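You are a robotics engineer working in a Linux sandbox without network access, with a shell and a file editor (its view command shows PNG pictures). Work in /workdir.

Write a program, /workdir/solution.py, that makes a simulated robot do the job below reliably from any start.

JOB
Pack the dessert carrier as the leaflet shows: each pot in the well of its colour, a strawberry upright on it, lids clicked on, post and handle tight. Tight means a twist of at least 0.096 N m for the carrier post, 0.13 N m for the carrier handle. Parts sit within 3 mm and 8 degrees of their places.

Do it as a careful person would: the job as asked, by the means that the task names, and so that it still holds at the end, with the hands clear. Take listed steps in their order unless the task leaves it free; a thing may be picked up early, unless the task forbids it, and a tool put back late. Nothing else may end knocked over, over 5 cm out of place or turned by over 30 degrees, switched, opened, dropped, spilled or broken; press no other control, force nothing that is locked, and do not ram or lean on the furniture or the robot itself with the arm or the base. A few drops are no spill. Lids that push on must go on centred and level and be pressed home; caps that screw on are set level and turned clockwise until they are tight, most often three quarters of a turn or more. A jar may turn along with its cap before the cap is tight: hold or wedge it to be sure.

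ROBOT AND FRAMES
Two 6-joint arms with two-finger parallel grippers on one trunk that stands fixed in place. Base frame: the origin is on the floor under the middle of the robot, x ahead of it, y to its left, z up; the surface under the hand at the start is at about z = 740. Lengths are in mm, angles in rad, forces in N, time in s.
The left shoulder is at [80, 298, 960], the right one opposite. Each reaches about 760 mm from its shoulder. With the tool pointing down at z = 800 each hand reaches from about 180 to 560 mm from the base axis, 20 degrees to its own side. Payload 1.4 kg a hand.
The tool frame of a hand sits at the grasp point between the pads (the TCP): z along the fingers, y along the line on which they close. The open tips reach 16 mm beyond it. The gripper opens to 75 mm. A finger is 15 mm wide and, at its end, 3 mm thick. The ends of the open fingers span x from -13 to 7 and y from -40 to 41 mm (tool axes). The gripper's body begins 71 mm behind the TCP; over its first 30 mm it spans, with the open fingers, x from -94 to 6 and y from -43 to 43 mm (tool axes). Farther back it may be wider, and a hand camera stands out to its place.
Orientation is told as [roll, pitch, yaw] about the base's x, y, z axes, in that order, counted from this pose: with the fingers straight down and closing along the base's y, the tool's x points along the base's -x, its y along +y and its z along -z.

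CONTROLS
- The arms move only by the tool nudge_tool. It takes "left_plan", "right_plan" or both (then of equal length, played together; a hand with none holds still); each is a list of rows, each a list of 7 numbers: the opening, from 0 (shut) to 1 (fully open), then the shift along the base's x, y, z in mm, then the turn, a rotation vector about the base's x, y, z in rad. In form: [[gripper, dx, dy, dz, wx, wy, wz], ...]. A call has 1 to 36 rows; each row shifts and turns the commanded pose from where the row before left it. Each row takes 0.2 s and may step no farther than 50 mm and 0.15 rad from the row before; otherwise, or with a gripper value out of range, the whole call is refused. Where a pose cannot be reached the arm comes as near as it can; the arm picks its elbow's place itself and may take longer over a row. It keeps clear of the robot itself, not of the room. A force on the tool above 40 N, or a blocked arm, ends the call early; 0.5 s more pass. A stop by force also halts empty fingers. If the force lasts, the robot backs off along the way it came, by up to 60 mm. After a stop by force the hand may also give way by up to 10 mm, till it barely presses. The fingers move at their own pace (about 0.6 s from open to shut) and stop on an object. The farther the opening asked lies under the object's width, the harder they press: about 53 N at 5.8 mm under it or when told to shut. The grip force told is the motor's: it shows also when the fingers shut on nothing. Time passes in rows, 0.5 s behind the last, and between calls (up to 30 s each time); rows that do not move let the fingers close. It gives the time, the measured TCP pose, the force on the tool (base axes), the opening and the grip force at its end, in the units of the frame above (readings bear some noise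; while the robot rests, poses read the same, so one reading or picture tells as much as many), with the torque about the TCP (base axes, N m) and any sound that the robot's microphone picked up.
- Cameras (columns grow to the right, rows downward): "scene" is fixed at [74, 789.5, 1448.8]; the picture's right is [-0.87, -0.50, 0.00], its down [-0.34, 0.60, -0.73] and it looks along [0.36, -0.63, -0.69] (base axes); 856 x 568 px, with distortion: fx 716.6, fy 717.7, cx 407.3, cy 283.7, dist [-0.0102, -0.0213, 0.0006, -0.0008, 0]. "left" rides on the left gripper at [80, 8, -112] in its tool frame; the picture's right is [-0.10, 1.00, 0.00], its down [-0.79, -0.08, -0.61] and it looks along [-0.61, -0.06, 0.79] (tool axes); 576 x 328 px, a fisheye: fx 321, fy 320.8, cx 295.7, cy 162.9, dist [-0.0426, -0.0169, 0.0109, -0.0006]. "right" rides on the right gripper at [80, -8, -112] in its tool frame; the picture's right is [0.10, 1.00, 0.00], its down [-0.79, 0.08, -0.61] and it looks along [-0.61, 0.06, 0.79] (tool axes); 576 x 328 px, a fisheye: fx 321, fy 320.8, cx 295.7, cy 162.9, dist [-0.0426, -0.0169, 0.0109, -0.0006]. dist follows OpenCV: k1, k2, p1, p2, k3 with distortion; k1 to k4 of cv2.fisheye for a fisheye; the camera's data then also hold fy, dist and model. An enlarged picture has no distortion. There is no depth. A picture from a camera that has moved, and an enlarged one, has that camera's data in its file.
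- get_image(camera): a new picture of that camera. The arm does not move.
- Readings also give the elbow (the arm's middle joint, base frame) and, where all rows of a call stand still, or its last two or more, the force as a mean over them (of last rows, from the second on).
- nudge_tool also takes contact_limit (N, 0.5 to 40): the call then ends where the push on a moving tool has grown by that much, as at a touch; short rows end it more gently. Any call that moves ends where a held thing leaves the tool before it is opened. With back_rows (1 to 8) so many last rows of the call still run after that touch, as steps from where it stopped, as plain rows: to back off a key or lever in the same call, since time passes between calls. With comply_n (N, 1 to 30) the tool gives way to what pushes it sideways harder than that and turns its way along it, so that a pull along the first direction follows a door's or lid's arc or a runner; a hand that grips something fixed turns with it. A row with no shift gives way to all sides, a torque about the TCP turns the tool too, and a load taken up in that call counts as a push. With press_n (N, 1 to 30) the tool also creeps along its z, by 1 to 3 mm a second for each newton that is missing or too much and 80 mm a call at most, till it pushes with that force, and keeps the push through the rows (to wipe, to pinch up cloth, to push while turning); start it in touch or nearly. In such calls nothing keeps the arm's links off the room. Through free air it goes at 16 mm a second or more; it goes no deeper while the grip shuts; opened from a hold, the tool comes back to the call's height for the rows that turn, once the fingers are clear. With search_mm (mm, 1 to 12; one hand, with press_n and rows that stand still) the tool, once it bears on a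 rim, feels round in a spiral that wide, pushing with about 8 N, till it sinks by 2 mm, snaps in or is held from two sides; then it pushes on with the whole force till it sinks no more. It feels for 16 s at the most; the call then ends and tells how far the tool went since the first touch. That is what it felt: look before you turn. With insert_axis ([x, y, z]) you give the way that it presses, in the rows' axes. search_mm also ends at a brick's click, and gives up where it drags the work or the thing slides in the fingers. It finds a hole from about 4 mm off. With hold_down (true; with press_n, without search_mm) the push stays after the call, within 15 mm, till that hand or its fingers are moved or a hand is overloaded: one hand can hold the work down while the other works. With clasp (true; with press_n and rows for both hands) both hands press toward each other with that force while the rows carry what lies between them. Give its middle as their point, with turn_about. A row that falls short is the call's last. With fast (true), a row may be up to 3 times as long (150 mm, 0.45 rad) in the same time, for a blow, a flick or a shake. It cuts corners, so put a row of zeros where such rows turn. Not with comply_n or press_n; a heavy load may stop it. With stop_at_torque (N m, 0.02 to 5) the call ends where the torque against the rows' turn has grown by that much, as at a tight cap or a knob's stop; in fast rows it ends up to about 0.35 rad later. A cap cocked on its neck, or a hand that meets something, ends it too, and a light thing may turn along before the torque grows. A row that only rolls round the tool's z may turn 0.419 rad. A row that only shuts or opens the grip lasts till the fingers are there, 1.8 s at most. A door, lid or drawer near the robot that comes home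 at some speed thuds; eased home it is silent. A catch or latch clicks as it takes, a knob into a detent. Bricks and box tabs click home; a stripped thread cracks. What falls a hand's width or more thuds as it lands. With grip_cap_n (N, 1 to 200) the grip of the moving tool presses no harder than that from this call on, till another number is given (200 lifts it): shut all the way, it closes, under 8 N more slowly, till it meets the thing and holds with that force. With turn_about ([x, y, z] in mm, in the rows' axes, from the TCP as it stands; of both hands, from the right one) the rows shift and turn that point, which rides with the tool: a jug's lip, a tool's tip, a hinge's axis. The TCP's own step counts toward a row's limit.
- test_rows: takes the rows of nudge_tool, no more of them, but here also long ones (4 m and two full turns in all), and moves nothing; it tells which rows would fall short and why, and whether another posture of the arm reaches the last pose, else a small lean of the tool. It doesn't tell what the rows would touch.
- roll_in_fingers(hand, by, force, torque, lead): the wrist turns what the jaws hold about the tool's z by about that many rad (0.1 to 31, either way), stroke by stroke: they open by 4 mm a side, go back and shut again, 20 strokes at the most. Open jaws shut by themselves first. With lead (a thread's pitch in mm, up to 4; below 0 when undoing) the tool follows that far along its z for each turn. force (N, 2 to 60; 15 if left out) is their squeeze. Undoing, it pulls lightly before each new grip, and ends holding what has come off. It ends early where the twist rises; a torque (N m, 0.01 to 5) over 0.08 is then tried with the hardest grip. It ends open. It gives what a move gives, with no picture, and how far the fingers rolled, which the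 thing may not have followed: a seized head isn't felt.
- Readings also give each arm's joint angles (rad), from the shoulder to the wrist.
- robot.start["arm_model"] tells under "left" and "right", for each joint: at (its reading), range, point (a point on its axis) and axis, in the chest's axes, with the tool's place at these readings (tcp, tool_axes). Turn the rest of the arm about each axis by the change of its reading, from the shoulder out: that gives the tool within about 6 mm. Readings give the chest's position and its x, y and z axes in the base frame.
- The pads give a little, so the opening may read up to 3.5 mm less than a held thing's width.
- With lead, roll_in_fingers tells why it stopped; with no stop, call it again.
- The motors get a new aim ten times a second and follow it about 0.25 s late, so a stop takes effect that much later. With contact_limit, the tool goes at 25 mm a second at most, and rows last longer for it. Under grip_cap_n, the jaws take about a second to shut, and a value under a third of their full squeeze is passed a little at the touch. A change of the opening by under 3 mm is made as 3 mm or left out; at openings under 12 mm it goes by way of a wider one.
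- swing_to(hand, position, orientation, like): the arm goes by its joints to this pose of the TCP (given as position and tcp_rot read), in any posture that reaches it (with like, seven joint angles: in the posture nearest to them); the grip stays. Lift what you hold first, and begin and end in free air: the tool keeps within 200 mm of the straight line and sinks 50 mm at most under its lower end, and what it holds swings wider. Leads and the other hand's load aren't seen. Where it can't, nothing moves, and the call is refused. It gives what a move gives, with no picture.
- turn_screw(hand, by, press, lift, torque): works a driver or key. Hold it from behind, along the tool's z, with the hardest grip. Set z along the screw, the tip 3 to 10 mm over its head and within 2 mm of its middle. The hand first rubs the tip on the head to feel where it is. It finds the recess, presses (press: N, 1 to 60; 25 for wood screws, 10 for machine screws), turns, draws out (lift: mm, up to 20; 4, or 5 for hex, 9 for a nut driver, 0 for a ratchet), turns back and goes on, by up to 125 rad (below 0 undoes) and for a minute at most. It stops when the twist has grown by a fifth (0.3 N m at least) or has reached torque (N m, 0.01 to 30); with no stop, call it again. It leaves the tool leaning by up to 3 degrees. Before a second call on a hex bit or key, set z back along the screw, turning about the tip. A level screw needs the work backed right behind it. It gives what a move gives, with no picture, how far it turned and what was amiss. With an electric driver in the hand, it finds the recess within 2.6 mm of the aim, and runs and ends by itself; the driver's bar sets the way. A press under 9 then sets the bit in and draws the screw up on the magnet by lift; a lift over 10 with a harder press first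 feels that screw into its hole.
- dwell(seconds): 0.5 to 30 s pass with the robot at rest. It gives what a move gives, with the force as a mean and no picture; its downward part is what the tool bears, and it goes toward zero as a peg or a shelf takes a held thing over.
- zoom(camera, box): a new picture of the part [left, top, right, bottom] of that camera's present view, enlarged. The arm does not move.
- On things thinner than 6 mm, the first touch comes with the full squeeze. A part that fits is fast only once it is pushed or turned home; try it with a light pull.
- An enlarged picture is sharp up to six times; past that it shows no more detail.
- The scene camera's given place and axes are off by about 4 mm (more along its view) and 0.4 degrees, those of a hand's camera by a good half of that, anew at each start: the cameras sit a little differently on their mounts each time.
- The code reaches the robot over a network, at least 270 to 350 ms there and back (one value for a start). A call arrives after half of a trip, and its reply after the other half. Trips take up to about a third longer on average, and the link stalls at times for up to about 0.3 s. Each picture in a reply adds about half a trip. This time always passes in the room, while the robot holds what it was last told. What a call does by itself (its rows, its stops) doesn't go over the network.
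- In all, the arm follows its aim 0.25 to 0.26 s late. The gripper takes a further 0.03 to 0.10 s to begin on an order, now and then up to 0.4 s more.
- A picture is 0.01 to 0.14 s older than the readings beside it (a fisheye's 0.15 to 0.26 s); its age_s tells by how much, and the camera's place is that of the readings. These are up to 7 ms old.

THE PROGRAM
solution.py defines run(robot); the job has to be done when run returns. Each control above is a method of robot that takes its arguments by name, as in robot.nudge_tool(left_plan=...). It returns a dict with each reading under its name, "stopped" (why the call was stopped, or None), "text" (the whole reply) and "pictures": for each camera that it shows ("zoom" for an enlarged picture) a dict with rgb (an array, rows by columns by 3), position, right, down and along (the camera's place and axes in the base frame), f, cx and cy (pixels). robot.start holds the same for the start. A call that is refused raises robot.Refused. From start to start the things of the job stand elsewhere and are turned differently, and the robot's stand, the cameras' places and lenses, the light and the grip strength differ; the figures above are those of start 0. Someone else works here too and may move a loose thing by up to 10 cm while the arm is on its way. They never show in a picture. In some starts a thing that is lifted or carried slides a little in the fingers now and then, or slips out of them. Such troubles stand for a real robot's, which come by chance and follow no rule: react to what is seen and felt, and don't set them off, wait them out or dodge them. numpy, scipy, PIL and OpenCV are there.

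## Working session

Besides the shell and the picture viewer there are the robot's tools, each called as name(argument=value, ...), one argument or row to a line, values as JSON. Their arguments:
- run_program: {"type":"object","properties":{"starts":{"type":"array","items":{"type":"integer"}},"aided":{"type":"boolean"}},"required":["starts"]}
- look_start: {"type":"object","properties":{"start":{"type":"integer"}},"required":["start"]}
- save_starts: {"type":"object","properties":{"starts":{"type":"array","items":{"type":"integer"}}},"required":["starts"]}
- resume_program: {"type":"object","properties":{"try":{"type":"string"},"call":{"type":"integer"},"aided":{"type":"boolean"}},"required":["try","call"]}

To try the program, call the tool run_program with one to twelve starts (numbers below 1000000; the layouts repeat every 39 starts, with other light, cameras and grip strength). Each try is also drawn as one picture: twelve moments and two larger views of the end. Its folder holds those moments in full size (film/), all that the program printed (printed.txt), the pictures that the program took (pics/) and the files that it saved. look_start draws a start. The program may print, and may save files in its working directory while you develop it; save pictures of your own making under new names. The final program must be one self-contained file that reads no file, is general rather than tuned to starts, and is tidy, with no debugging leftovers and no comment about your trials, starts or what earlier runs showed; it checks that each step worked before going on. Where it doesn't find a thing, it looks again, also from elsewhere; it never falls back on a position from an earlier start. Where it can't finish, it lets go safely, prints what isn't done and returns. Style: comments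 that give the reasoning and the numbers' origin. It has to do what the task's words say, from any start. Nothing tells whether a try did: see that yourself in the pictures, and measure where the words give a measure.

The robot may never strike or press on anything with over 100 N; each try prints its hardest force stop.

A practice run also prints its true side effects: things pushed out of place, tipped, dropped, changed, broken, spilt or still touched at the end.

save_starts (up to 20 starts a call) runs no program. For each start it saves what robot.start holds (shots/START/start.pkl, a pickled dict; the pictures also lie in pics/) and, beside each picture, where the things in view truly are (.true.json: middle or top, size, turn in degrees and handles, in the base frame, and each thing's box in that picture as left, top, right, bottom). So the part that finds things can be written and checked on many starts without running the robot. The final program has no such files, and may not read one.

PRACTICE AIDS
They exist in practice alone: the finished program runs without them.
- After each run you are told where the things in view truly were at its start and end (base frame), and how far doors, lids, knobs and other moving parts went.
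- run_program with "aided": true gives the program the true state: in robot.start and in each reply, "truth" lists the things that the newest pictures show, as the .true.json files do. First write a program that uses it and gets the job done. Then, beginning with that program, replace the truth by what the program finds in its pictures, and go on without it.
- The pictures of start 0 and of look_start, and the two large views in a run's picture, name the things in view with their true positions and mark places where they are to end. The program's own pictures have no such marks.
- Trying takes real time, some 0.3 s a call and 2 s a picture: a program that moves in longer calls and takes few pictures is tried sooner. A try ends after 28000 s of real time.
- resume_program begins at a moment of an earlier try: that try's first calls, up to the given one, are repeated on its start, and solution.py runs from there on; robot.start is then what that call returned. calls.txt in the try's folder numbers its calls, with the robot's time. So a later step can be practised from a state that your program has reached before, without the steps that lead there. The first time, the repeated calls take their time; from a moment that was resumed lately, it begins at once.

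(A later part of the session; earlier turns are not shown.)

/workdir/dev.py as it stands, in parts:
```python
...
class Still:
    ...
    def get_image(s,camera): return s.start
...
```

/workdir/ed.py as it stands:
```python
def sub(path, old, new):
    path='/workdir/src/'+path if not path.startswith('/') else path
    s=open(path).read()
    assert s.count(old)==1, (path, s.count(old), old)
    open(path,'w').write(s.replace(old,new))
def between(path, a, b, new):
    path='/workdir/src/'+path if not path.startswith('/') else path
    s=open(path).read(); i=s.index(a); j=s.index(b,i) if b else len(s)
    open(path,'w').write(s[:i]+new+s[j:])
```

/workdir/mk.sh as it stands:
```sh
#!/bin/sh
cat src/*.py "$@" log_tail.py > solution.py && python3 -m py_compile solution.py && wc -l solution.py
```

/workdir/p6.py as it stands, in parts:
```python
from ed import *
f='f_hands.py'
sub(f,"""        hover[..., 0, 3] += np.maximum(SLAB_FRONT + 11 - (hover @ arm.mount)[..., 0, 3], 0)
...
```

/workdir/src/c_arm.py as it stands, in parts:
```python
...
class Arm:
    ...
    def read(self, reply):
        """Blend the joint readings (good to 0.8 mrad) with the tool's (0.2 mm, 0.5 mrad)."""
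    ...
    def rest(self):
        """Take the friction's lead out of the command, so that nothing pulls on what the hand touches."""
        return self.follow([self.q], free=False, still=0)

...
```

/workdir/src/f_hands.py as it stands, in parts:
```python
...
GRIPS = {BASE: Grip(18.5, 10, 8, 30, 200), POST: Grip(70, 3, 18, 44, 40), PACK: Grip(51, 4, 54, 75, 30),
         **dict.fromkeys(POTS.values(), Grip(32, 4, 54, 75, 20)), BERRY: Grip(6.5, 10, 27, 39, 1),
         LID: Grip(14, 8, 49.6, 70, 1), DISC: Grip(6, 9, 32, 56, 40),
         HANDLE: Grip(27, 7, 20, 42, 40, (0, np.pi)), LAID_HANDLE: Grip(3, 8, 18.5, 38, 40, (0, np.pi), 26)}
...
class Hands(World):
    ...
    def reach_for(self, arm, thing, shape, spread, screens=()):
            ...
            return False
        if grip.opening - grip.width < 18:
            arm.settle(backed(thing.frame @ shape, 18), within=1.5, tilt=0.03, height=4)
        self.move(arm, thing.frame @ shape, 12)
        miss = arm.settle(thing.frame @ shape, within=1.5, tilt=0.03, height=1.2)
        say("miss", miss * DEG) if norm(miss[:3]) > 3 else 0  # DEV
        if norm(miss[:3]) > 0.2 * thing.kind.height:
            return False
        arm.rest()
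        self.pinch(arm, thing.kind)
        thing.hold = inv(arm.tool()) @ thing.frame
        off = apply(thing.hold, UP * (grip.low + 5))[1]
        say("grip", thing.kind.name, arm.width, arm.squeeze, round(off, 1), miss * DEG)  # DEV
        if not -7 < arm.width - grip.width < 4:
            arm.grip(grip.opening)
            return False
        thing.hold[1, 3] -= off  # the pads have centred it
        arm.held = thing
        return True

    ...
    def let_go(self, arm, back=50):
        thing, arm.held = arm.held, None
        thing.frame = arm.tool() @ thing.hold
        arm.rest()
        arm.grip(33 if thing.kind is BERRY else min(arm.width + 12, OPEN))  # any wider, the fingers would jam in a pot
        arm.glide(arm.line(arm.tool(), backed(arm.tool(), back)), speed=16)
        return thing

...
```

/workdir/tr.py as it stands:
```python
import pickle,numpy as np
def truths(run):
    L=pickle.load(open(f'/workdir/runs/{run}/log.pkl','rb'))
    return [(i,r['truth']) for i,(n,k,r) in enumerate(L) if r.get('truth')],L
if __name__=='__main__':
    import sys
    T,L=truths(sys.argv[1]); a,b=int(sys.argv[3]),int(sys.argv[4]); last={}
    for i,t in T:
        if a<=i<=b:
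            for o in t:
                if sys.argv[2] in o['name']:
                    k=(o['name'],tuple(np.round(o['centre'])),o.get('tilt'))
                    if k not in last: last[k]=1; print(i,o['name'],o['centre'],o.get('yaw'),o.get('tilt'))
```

```bash
cd /workdir && cat > solution.py <<'EOF'
import numpy as np
def state(r):
    T = {o["name"][:5]: o for o in r.get("truth") or [] if abs(o["centre"][0] - 356) < 14 and abs(o["centre"][1] - 47) < 14}
    return np.array(T["small"]["centre"][:2]), np.array(T["straw"]["centre"][:2])
def run(robot):
    up = np.array([0, 8.8, 9.7, 23.3, 0.0489, -0.0428, 0.0])
    def go(rows, **k): return robot.nudge_tool(right_plan=[list(map(float, r)) for r in rows], **k)
    def grip(w, cap): return go([[w / 75, 0, 0, 0, 0, 0, 0]], grip_cap_n=cap)
    def plain(): return grip(61, 200)
    def small(): grip(53.5, 200); return grip(61, 200)
    def eased(): grip(0, 2); return grip(61, 2)
    def both(): grip(0, 2); grip(53, 2); return grip(61, 2)
    def lifted():
        go([0.25 * up]); grip(61, 200); return go([np.r_[61 / 75, -0.25 * up[1:]]])
    def pressed():
        go([-0.6 * up]); grip(61, 200); return go([np.r_[61 / 75, 0.6 * up[1:]]])
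    r = robot.start
    for variant in (plain, small, eased, both, lifted) * 1:
        out = []
        for k in range(6):
            b, p = state(r)
            r = variant()
            r = robot.get_image(camera="right")
            b2, p2 = state(r)
            out.append(tuple(map(int, np.r_[b2 - b, p2 - p])))
            grip(0, 1); grip(0, 25); go([-up, -up]); r = go([up, up])
        print(variant.__name__, out, state(r), r["right_position"], r["right_width"])
    grip(61, 200)
EOF
python3 -m py_compile solution.py
```

```text
(no output)
```

resume_program(
  try="031_start207",
  call=760,
  aided=true,
)

```text
start 207: the program ran to its end; ended at 1972 s after 217 calls; force stops 0; side effects: none; picture: runs/044_start207/film.png
truly, at the start (base frame, mm): carrier base middle [524.0, 50.0, 754.0], turned -90.0 degrees; strawberry fluff pot middle [557.0, 399.0, 770.0], turned 21.0 degrees; small strawberry middle [548.0, 313.0, 755.0], turned -127.0 degrees; lemon fluff pot middle [484.0, 534.0, 770.0], turned 90.0 degrees; small strawberry middle [382.0, 325.0, 761.0], turned -175.0 degrees; chocolate fluff pot middle [693.0, 203.0, 770.0], turned -179.0 degrees; small strawberry middle [728.0, 282.0, 755.0], turned -24.0 degrees; blueberry fluff pot middle [597.0, 212.0, 770.0], turned -150.0 degrees; small strawberry middle [346.0, 145.0, 755.0], turned 52.0 degrees; cool pack middle [628.0, 492.0, 774.0], turned -52.0 degrees; keeper disc middle [592.0, -167.0, 749.0], turned 107.0 degrees; dome lid middle [476.0, -452.0, 759.0], turned 85.0 degrees; dome lid middle [433.0, -104.0, 759.0], turned 86.0 degrees; dome lid middle [371.0, -13.0, 759.0], turned 6.0 degrees; dome lid middle [418.0, -204.0, 759.0], turned -8.0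 degrees; carrier post middle [394.0, -320.0, 808.0], turned -90.0 degrees
truly, at the end (base frame, mm): carrier base middle [402.0, -1.0, 754.0], turned -90.0 degrees; strawberry fluff pot middle [356.0, 47.0, 785.0], turned -36.0 degrees; small strawberry middle [356.0, -47.0, 822.0], turned -108.0 degrees; lemon fluff pot middle [354.0, -48.0, 785.0], turned 99.0 degrees; small strawberry middle [358.0, 49.0, 822.0], turned 139.0 degrees; chocolate fluff pot middle [449.0, -48.0, 785.0], turned -175.0 degrees; small strawberry middle [448.0, -48.0, 822.0], turned -42.0 degrees; blueberry fluff pot middle [450.0, 46.0, 785.0], turned 99.0 degrees; small strawberry middle [450.0, 45.0, 822.0], turned -54.0 degrees; cool pack middle [402.0, -1.0, 789.0], turned -124.0 degrees; keeper disc middle [592.0, -167.0, 749.0], turned 107.0 degrees; dome lid middle [354.0, -48.0, 826.0], turned 145.0 degrees; dome lid middle [353.0, -151.0, 759.0], turned 86.0 degrees; dome lid middle [356.0, 47.0, 826.0], turned -56.0 degrees; dome lid middle [418.0, -204.0, 759.0], turned -8.0 degrees; carrier post middle [402.0, -1.0, 816.0], turned 40.0 degrees
plain [(1, 5, 1, 2), (0, 1, 0, 1), (0, 0, 0, 0), (0, 0, 0, 1), (0, 1, 0, 0), (0, -1, 0, 0)] (array([358.,  49.]), array([356.,  47.])) [353.0, 50.1, 838.8] 48.9
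small [(0, 0, 0, 0), (0, 0, 0, 0), (0, 0, 0, 0), (0, 0, 0, 0), (0, 0, 0, 0), (0, 0, 0, 0)] (array([358.,  49.]), array([356.,  47.])) [354.1, 49.7, 839.0] 48.9
eased [(0, 0, 0, 0), (0, 0, 0, 0), (0, 0, 0, 0), (0, 0, 0, 0), (0, 0, 0, 0), (0, 0, 0, 0)] (array([358.,  49.]), array([356.,  47.])) [353.7, 49.9, 839.0] 48.9
both [(0, 0, 0, 0), (0, 0, 0, 0), (0, 0, 0, 0), (0, 0, 0, 0), (0, 0, 0, 0), (0, 0, 0, 0)] (array([358.,  49.]), array([356.,  47.])) [354.2, 49.5, 838.9] 48.8
lifted [(0, 0, 0, 0), (0, 0, 0, 0), (0, 0, 0, 0), (0, 0, 0, 0), (0, 0, 0, 0), (0, 0, 0, 0)] (array([358.,  49.]), array([356.,  47.])) [354.0, 49.7, 839.5] 48.8
```

```bash
cd /workdir && cat > rel.py <<'EOF'
def show(r, tag):
    T = r.get("truth") or []
    print(tag, r[H + "_width"], r[H + "_gripper_force"],
          [(o["name"][:5], o["centre"], o.get("tilt")) for o in T if abs(o["centre"][0] - X) < 14 and abs(o["centre"][1] - Y) < 14])
def run(robot):
    show(robot.start, "start")
    for w, cap in STEPS:
        show(robot.nudge_tool(**{H + "_plan": [[w / 75, 0, 0, 0, 0, 0, 0]]}, grip_cap_n=cap), (w, cap))
EOF
(cat rel.py; echo "H,X,Y='right',356,47; STEPS=[(0,1),(0,1),(53,1),(61,1)]") > solution.py; python3 -m py_compile solution.py
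```

```text
(no output)
```

resume_program(
  try="031_start207",
  call=760,
  aided=true,
)

```text
start 207: the program ran to its end; ended at 1683 s after 4 calls; force stops 0; side effects: none; picture: runs/045_start207/film.png
truly, at the start (base frame, mm): carrier base middle [524.0, 50.0, 754.0], turned -90.0 degrees; strawberry fluff pot middle [557.0, 399.0, 770.0], turned 21.0 degrees; small strawberry middle [548.0, 313.0, 755.0], turned -127.0 degrees; lemon fluff pot middle [484.0, 534.0, 770.0], turned 90.0 degrees; small strawberry middle [382.0, 325.0, 761.0], turned -175.0 degrees; chocolate fluff pot middle [693.0, 203.0, 770.0], turned -179.0 degrees; small strawberry middle [728.0, 282.0, 755.0], turned -24.0 degrees; blueberry fluff pot middle [597.0, 212.0, 770.0], turned -150.0 degrees; small strawberry middle [346.0, 145.0, 755.0], turned 52.0 degrees; cool pack middle [628.0, 492.0, 774.0], turned -52.0 degrees; keeper disc middle [592.0, -167.0, 749.0], turned 107.0 degrees; dome lid middle [476.0, -452.0, 759.0], turned 85.0 degrees; dome lid middle [433.0, -104.0, 759.0], turned 86.0 degrees; dome lid middle [371.0, -13.0, 759.0], turned 6.0 degrees; dome lid middle [418.0, -204.0, 759.0], turned -8.0 degrees; carrier post middle [394.0, -320.0, 808.0], turned -90.0 degrees
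truly, at the end (base frame, mm): carrier base middle [402.0, -1.0, 754.0], turned -90.0 degrees; strawberry fluff pot middle [356.0, 46.0, 785.0], turned -36.0 degrees; small strawberry middle [356.0, -47.0, 822.0], turned -108.0 degrees; lemon fluff pot middle [354.0, -48.0, 785.0], turned 99.0 degrees; small strawberry middle [357.0, 44.0, 822.0], turned 139.0 degrees; chocolate fluff pot middle [449.0, -48.0, 785.0], turned -175.0 degrees; small strawberry middle [448.0, -48.0, 822.0], turned -42.0 degrees; blueberry fluff pot middle [450.0, 46.0, 785.0], turned 99.0 degrees; small strawberry middle [450.0, 45.0, 822.0], turned -54.0 degrees; cool pack middle [402.0, -1.0, 789.0], turned -124.0 degrees; keeper disc middle [592.0, -167.0, 749.0], turned 107.0 degrees; dome lid middle [354.0, -48.0, 826.0], turned 145.0 degrees; dome lid middle [353.0, -151.0, 759.0], turned 86.0 degrees; dome lid middle [356.0, 46.0, 826.0], turned -55.0 degrees; dome lid middle [418.0, -204.0, 759.0], turned -8.0 degrees; carrier post middle [402.0, -1.0, 816.0], turned 40.0 degrees
start 49.0 24.6 [('straw', [355.0, 46.0, 785.0], 0), ('small', [357.0, 45.0, 822.0], 0), ('dome ', [355.0, 46.0, 826.0], 0)]
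(0, 1) 49.6 5.7 [('straw', [355.0, 46.0, 785.0], 0), ('small', [357.0, 45.0, 822.0], 0), ('dome ', [355.0, 46.0, 826.0], 0)]
(0, 1) 49.6 4.9 [('straw', [355.0, 46.0, 785.0], 0), ('small', [357.0, 45.0, 822.0], 0), ('dome ', [355.0, 46.0, 826.0], 0)]
(53, 1) 53.6 0.1 [('straw', [356.0, 46.0, 785.0], 0), ('small', [357.0, 44.0, 822.0], 0), ('dome ', [356.0, 46.0, 826.0], 0)]
(61, 1) 60.6 0.0 [('straw', [356.0, 46.0, 785.0], 0), ('small', [357.0, 44.0, 822.0], 0), ('dome ', [356.0, 46.0, 826.0], 0)]
```

```bash
cd /workdir && (cat rel.py; echo "H,X,Y='right',315,40; STEPS=[(0,1),(0,1),(53.6,200),(61,200)]") > solution.py; python3 -m py_compile solution.py; python3 tr.py 031_start1 'all straw' 489 491 | head; python3 tr.py 031_start1 'pot' 489 491 | head -8
```

```text
489 small strawberry [410.0, 136.0, 822.0] -142.0 0
489 small strawberry [318.0, 40.0, 822.0] 117.0 0
489 small strawberry [315.0, 134.0, 822.0] 16.0 0
489 small strawberry [411.0, 43.0, 822.0] 73.0 0
491 small strawberry [315.0, 42.0, 822.0] 118.0 1
489 strawberry fluff pot [314.0, 135.0, 785.0] -116.0 0
489 lemon fluff pot [317.0, 40.0, 785.0] 103.0 0
489 chocolate fluff pot [410.0, 43.0, 785.0] -27.0 0
489 blueberry fluff pot [409.0, 137.0, 785.0] -58.0 0
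491 lemon fluff pot [316.0, 41.0, 785.0] 104.0 1
```

resume_program(
  try="031_start1",
  call=490,
  aided=true,
)

```text
start 1: the program ran to its end; ended at 1033 s after 4 calls; force stops 0; side effects: fc lid2 is still touched; picture: runs/046_start1/film.png
truly, at the start (base frame, mm): carrier base middle [363.0, 88.0, 754.0], turned -88.0 degrees; strawberry fluff pot middle [248.0, 574.0, 770.0], turned -8.0 degrees; small strawberry middle [389.0, 510.0, 755.0], turned -51.0 degrees; lemon fluff pot middle [524.0, 298.0, 770.0], turned 71.0 degrees; small strawberry middle [347.0, 458.0, 755.0], turned 175.0 degrees; chocolate fluff pot middle [410.0, 253.0, 770.0], turned -18.0 degrees; small strawberry middle [350.0, 345.0, 755.0], turned 62.0 degrees; blueberry fluff pot middle [529.0, 105.0, 770.0], turned 41.0 degrees; small strawberry middle [210.0, 177.0, 755.0], turned 49.0 degrees; cool pack middle [462.0, 442.0, 774.0], turned 11.0 degrees; keeper disc middle [497.0, -133.0, 749.0], turned -91.0 degrees; dome lid middle [241.0, -150.0, 759.0], turned -69.0 degrees; dome lid middle [240.0, -378.0, 759.0], turned 10.0 degrees; dome lid middle [356.0, -84.0, 759.0], turned -95.0 degrees; dome lid middle [200.0, 89.0, 759.0], turned -36.0 degrees; carrier post middle [244.0, -271.0, 808.0], turned -89.0 degrees
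truly, at the end (base frame, mm): carrier base middle [362.0, 88.0, 754.0], turned -88.0 degrees; strawberry fluff pot middle [314.0, 135.0, 785.0], turned -116.0 degrees; small strawberry middle [410.0, 136.0, 822.0], turned -142.0 degrees; lemon fluff pot middle [316.0, 40.0, 785.0], turned 103.0 degrees; small strawberry middle [317.0, 40.0, 822.0], turned 117.0 degrees; chocolate fluff pot middle [410.0, 43.0, 785.0], turned -27.0 degrees; small strawberry middle [315.0, 134.0, 822.0], turned 16.0 degrees; blueberry fluff pot middle [409.0, 137.0, 785.0], turned -58.0 degrees; small strawberry middle [411.0, 43.0, 822.0], turned 73.0 degrees; cool pack middle [362.0, 88.0, 789.0], turned -47.0 degrees; keeper disc middle [497.0, -133.0, 749.0], turned -91.0 degrees; dome lid middle [241.0, -150.0, 759.0], turned -69.0 degrees; dome lid middle [240.0, -378.0, 759.0], turned 10.0 degrees; dome lid middle [316.0, 40.0, 826.0], turned -84.0 degrees; dome lid middle [448.0, 328.0, 759.0], turned -35.0 degrees; carrier post middle [362.0, 88.0, 816.0], turned -16.0 degrees
start 49.0 21.8 [('lemon', [317.0, 40.0, 785.0], 0), ('small', [318.0, 40.0, 822.0], 0), ('dome ', [317.0, 40.0, 826.0], 0)]
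(0, 1) 49.7 5.4 [('lemon', [317.0, 40.0, 785.0], 0), ('small', [318.0, 40.0, 822.0], 0), ('dome ', [317.0, 40.0, 826.0], 0)]
(0, 1) 49.7 5.1 [('lemon', [317.0, 40.0, 785.0], 0), ('small', [318.0, 40.0, 822.0], 0), ('dome ', [317.0, 40.0, 826.0], 0)]
(53.6, 200) 53.6 0.1 [('lemon', [316.0, 40.0, 785.0], 0), ('small', [317.0, 40.0, 822.0], 0), ('dome ', [316.0, 40.0, 826.0], 0)]
(61, 200) 60.7 0.1 [('lemon', [316.0, 40.0, 785.0], 0), ('small', [317.0, 40.0, 822.0], 0), ('dome ', [316.0, 40.0, 826.0], 0)]
```

```bash
cd /workdir && cat > /tmp/e.py <<'EOF'
exec(open('ed.py').read())
sub('f_hands.py','''        arm.rest()
        arm.grip(33 if''','''        arm.rest()
        if thing.kind is LID and arm.squeeze > 10:  # let go all at once, a lid that has clicked on jolts its pot
            arm.grip(0, 1)
            arm.grip(arm.width + 4)
        arm.grip(33 if''')
sub('f_hands.py','''min(arm.width + 12, OPEN))''','''min(GRIPS[thing.kind].width + 11.5, OPEN))''')
EOF
python3 /tmp/e.py; cat modes.py; grep -n "def let_go" -A 12 src/f_hands.py
```

```text
import dv,sys
M=eval(sys.argv[1]); T=int(sys.argv[2]) if len(sys.argv)>2 else 2; R=sys.argv[3] if len(sys.argv)>3 else ''
open('/workdir/ex12.py','w').write(f'''

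TRIES={T}; RESUME='/workdir/runs/{R}'
MODES={[(dv.start(s)['right_position']+dv.start(s)['left_position'],m) for s,m in M.items()]!r}
def dev_steps(W,S):
    p=np.r_[W.robot.start.get('right_position',[0]*3),W.robot.start.get('left_position',[0]*3)]; mode=next((m for q,m in MODES if norm(p-q)<8),'all')
    if hasattr(W,'dev_last'): S=S[[n for n,_ in S].index(W.dev_last)+1:]; mode=MODES[0][1] if MODES else 'all'
    if mode=='tip':
        def tip():
            t=min(W.loose(BERRY),key=lambda t:norm(t.frame[:2,3]-(299,314))); a=W.arms[0]; W.use(a); a.opening=39
            for yaw in YAWS[::4]:
                for lean in (0.26,-0.3):
                    g=W.hovering(a,t.frame@grasp(GRIPS[BERRY],yaw,lean))
                    if W.roomy(a,g,15): W.travel(a,g); keep('tip',a.look(),t.frame)
        return [S[0],('tip',tip)]
    if mode=='grip':
        def around_it(kind):
            t=min(W.loose(kind),key=lambda t:abs(norm(t.frame[:2,3]-W.arms[int(t.frame[1,3]<0)].root[:2])-370)); a=W.arms[int(t.frame[1,3]<0)]
            sh=grasps(GRIPS[kind],YAWS); c=W.rate_pick(a,t,t.frame@sh)+LEAN_COSTS[:,None]; g=sh[np.unravel_index(c.argmin(),c.shape)]
            GRIPS[kind]=GRIPS[kind]._replace(force=1); W.take(a,t,g); a.held=None; return a,a.width
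        def row(a,w,n=1,**k):
            for j in range(1):
                r=W.robot.nudge_tool(**{{a.name+'_plan':[[w/75,0,0,.1*(-1)**i,0,0,0] for i in range(2*n)] if n else [[w/75,0,0,0,0,0,0]]}},**k); a.read(r)
            return f"{{a.width}}/{{a.squeeze}}"
        def wait(a): a.read(W.robot.dwell(seconds=.5)); return f"{{a.width}}/{{a.squeeze}}"
        def done(a,kind): a.grip(GRIPS[kind].opening); W.move(a,backed(a.tool(),60),16)
        def pos():
            a,w=around_it(BERRY); say('EXP pos',w); o=w+.6
            for rep in range(22):
                row(a,o+5,0,grip_cap_n=200); r=row(a,o,0); f=a.squeeze; say('E pos',round(o,1),r,row(a,o,1) if f>1.2 else '')
                o+=np.clip((f-2.4)/2.3,-.6,.6)
            done(a,BERRY)
        def cap(kind,c,n):
            a,w=around_it(kind); say('EXP cap',kind.name,w)
            for rep in range(n):
                row(a,w+9+rep%5*.7,0,grip_cap_n=200); say('E cap',kind.name[:3],c,row(a,0,0,grip_cap_n=c),row(a,0,1))
            done(a,kind)
        return [S[0],('e1',pos),('e2',lambda:cap(BERRY,1,20)),('e3',lambda:cap(LID,2,8)),S[-1]]
    if mode[:4]=='drop':
        rng=np.random.default_rng(int(abs(p).sum()*10)); P=list(POTS.values()); rng.shuffle(P); D=[]
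        def drop(kind,onbase):
            a=W.fetch(kind); t=a.held; g=raised(a.tool(),40)
            if onbase: g=g.copy(); g[:3,3]=W.base.frame[:3,3]+[*rng.uniform(-60,60,2),g[2,3]-TABLE+25]; g=W.put_poses(t,upright(*g[:2,3],TABLE+100)); g=g[a.room(a.solve(g)).argmax()]
            g=nudged(g,np.r_[0,0,0,rng.uniform(.25,.5)*heading(rng.uniform(0,7))])
            if a.room(a.solve(g))<0: g=raised(a.tool(),40)
            W.travel(a,g); a.held=None; a.opening=OPEN; to=(W.base.frame[:3,3]-g[:3,3])*[1,1,0]; to=to/norm(to)*50
            a.glide(a.line(a.tool(),shifted(a.tool(),to+UP*10))) or a.grip(OPEN); D.append(kind); W.move(a,a.above(a.tool(),960),30)
        def views():
            W.robot.dwell(seconds=10); T={{}}
            for a in W.arms:
                for pl in LOOKOUTS:
                    keep('again',*W.scan(a,[pl]))
                    for t in LOG.L[-1][2].get('truth') or []: T[(t['name'],tuple(t['centre']))]=t
            W.dev_truth=list(T.values())
        def close():
            for t in W.dev_truth:
                if t.get('tilt',0)>5 and 'handle' not in t['name']:
                    c=np.array(t['centre']); a=min(W.arms,key=lambda a:norm(a.root[:2]-c[:2])); W.use(a); say('FALLEN',t['name'],t['centre'],t['tilt'],t['yaw'])
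                    for turn in(-1.2,0,1.2):
                        g=W.eyeing(a,c,turn,1010,0.3)
                        if g is not None: W.travel(a,g); keep('close '+t['name'],a.look(),t)
        kinds=[POST,PACK,P[0],P[1],BERRY,BERRY,LID,LID]; on=rng.permutation(8)<2
        if mode=='drop1': on[:]=0; on[0]=1
        def safe(f,*a):
            def g():
                try: f(*a)
                except Trouble as e: say('TROUBLE',e); [setattr(a,'held',None) for a in W.arms]
            return g
        return [S[0],*[(f'drop {{k}}',safe(drop,K,o)) for k,(K,o) in enumerate(zip(kinds,on))],('views',safe(views)),('close',safe(close))]
    pick={{'lid':lambda n:'find' in n or 'yellow' in n or 'brown' in n,'handle':lambda n:not any(w in n for w in('pot','pack')),'base':lambda n:any(w in n for w in('find','base','post')),'all':lambda n:True,'fruit':lambda n:'find' in n or 'pot' in n,'find':lambda n:'find' in n}}[mode]
    return [s for s in S if pick(s[0]) or 'back' in s[0]]
''')
536:    def let_go(self, arm, back=50):
537-        thing, arm.held = arm.held, None
538-        thing.frame = arm.tool() @ thing.hold
539-        arm.rest()
540-        if thing.kind is LID and arm.squeeze > 10:  # let go all at once, a lid that has clicked on jolts its pot
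541-            arm.grip(0, 1)
542-            arm.grip(arm.width + 4)
543-        arm.grip(33 if thing.kind is BERRY else min(GRIPS[thing.kind].width + 11.5, OPEN))  # any wider, the fingers would jam in a pot
544-        arm.glide(arm.line(arm.tool(), backed(arm.tool(), back)), speed=16)
545-        return thing
546-
547-    def free_places(self, radius, avoid=()):
548-        """Grid points where the table is bare and nothing stands within a radius."""
```

```bash
cd /workdir && cat log_tail.py | head -80
```

```text
import pickle as _pk, time as _tm, traceback as _tb
np.set_printoptions(linewidth=200,suppress=True,precision=2)
class _Log:
    def __init__(s,r): s._r=r; s.start=r.start; s.Refused=r.Refused; s.L=[('start',{},r.start)]; s.f=open('dev.txt','w'); s.k=open('keep.pkl','wb')
    def __getattr__(s,n):
        f=getattr(s._r,n)
        def g(**k):
            r=f(**k); s.L.append((n,k,{a:b for a,b in r.items() if a not in('pictures','text')}))
            if r.get('stopped'): s.say('STOPPED',n,r['stopped'])
            if r.get('heard'): s.say('SOUND',r['heard'])
            if 'short by' in r.get('text',''): s.say('SHORT',r['text'][r['text'].index('short by')-90:][:120])
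            return r
        return g
    def say(s,*a): print(len(s.L)-1,*a,file=s.f,flush=True)
DEG=np.array([1,1,1,57.3,57.3,57.3])
def keep(tag,v,*more): _pk.dump((f'{len(LOG.L)-1} '+tag,v.arm.name,v.picture,v.q,v.opening,v.arm.mount.copy(),v.arm.errors.copy(),v.arm.table,*more),LOG.k)
_run=run
def run(robot):
    global say,KEEP,LOG
    L=LOG=_Log(robot); say=L.say; KEEP=[]; t=_tm.time()
    if RESUME.endswith('.pkl'):
        def init(s,r):
            s.__dict__.update(restore(RESUME).__dict__)
            for t in s.sighted+s.packed: t.inspected=False
            s.arms[0].partner,s.arms[1].partner=s.arms[::-1]
            for a in s.arms: a.motors=getattr(a,'motors',a.q); a.snapped=False; a.aimed=getattr(a,'aimed',a.forward(a.command))
        Packer.__init__=init
    try: _run(L)
    except Exception: say(_tb.format_exc()); print(_tb.format_exc()[-700:])
    finally:
        _pk.dump(L.L,open('log.pkl','wb')); L.k.close(); print('real',round(_tm.time()-t),'cpu',round(_tm.process_time()),'calls',len(L.L),'MB',__import__('resource').getrusage(0).ru_maxrss//1024)

import copyreg as _cr, os as _os
class _P(_pk.Pickler):
    def persistent_id(s,o):
        if o is LOG: return ('robot',)
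        if isinstance(o,Kind) and o.upright is not o: return ('tilted',_KINDS.index(o.upright),round(np.degrees(np.arccos(o.lying[2,2].clip(-1,1)))))
        if isinstance(o,Kind): return ('kind',_KINDS.index(o))
        if isinstance(o,type) and o.__name__ in globals() and globals()[o.__name__] is o and o.__module__==Kind.__module__: return ('cls',o.__name__)
        if isinstance(o,View): return ('none',)
class _U(_pk.Unpickler):
    def persistent_load(s,p): return {'tilted':lambda:tilted(_KINDS[p[1]],p[2]),'robot':lambda:LOG,'kind':lambda:_KINDS[p[1]],'cls':lambda:globals()[p[1]],'none':lambda:None}[p[0]]()
_KINDS=[BASE,POST,PACK,*POTS.values(),BERRY,LID,DISC,LAID_HANDLE,HANDLE]+[k for k in list(globals().values()) if isinstance(k,Kind)]
def checkpoint(W,tag):
    say('CKPT',tag,LOG.L[-1][2].get('t')); W.dev_last=tag
    with open(f'ck_{len(LOG.L)-1}.pkl','wb') as f: _P(f).dump(W)
def restore(path): return _U(open(path,'rb')).load()
```

```bash
cd /workdir && sed -i "s/            for t in s.sighted+s.packed: t.inspected=False/            s.failed=getattr(s,'failed',[])\n&/" log_tail.py && python3 modes.py "{0:'lid'}" 3 039_start283/ck_710.pkl && ./mk.sh ex12.py && python3 -m py_compile solution.py && grep -n "^TRIES" solution.py
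```

```text
2613 solution.py
2474:TRIES = 5
2495:TRIES=3; RESUME='/workdir/runs/039_start283/ck_710.pkl'
```

resume_program(
  try="039_start283",
  call=710,
  aided=true,
)

```text
start 283: the program ran to its end; ended at 1774 s after 114 calls; force stops 0; side effects: none; picture: runs/047_start283/film.png
truly, at the start (base frame, mm): carrier base middle [294.0, 18.0, 754.0], turned -149.0 degrees; strawberry fluff pot middle [510.0, -44.0, 770.0], turned 32.0 degrees; small strawberry middle [418.0, 344.0, 755.0], turned -140.0 degrees; lemon fluff pot middle [553.0, 351.0, 770.0], turned 82.0 degrees; small strawberry middle [493.0, 163.0, 755.0], turned -47.0 degrees; chocolate fluff pot middle [338.0, 303.0, 770.0], turned 53.0 degrees; small strawberry middle [484.0, 438.0, 755.0], turned 79.0 degrees; blueberry fluff pot middle [474.0, 53.0, 770.0], turned 21.0 degrees; small strawberry middle [444.0, 212.0, 755.0], turned -91.0 degrees; cool pack middle [290.0, 464.0, 774.0], turned -175.0 degrees; keeper disc middle [540.0, -196.0, 749.0], turned -90.0 degrees; dome lid middle [230.0, -242.0, 759.0], turned -133.0 degrees; dome lid middle [234.0, -496.0, 759.0], turned 47.0 degrees; dome lid middle [374.0, -254.0, 759.0], turned -80.0 degrees; dome lid middle [507.0, -416.0, 759.0], turned 99.0 degrees; carrier post middle [244.0, -370.0, 808.0], turned -90.0 degrees
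truly, at the end (base frame, mm): carrier base middle [294.0, 18.0, 754.0], turned -149.0 degrees; strawberry fluff pot middle [310.0, 82.0, 785.0], turned 53.0 degrees; small strawberry middle [311.0, 82.0, 822.0], turned -168.0 degrees; lemon fluff pot middle [229.0, 34.0, 785.0], turned 56.0 degrees; small strawberry middle [276.0, -47.0, 822.0], turned -11.0 degrees; chocolate fluff pot middle [277.0, -47.0, 785.0], turned -15.0 degrees; small strawberry middle [359.0, 1.0, 822.0], turned -55.0 degrees; blueberry fluff pot middle [358.0, 1.0, 785.0], turned 13.0 degrees; small strawberry middle [229.0, 33.0, 822.0], turned -159.0 degrees; cool pack middle [293.0, 19.0, 789.0], turned 96.0 degrees; keeper disc middle [540.0, -196.0, 749.0], turned -90.0 degrees; dome lid middle [358.0, 1.0, 826.0], turned -22.0 degrees; dome lid middle [277.0, -47.0, 826.0], turned -69.0 degrees; dome lid middle [229.0, 34.0, 826.0], turned -79.0 degrees; dome lid middle [310.0, 82.0, 826.0], turned 150.0 degrees; carrier post middle [294.0, 18.0, 816.0], turned 113.0 degrees
The carrier is packed.
real 252 cpu 17 calls 115 MB 208
```

```bash
cd /workdir && python3 modes.py "{}" 5 && ./mk.sh ex12.py && python3 -m py_compile solution.py && grep -n "^TRIES" solution.py && cp solution.py sol_048.py; rm -rf runs/00* runs/01* runs/02*; df -h /workdir | tail -1
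```

```text
2613 solution.py
2474:TRIES = 5
2495:TRIES=5; RESUME='/workdir/runs/'
/dev/vda        252G   14G   68G  17% /
```

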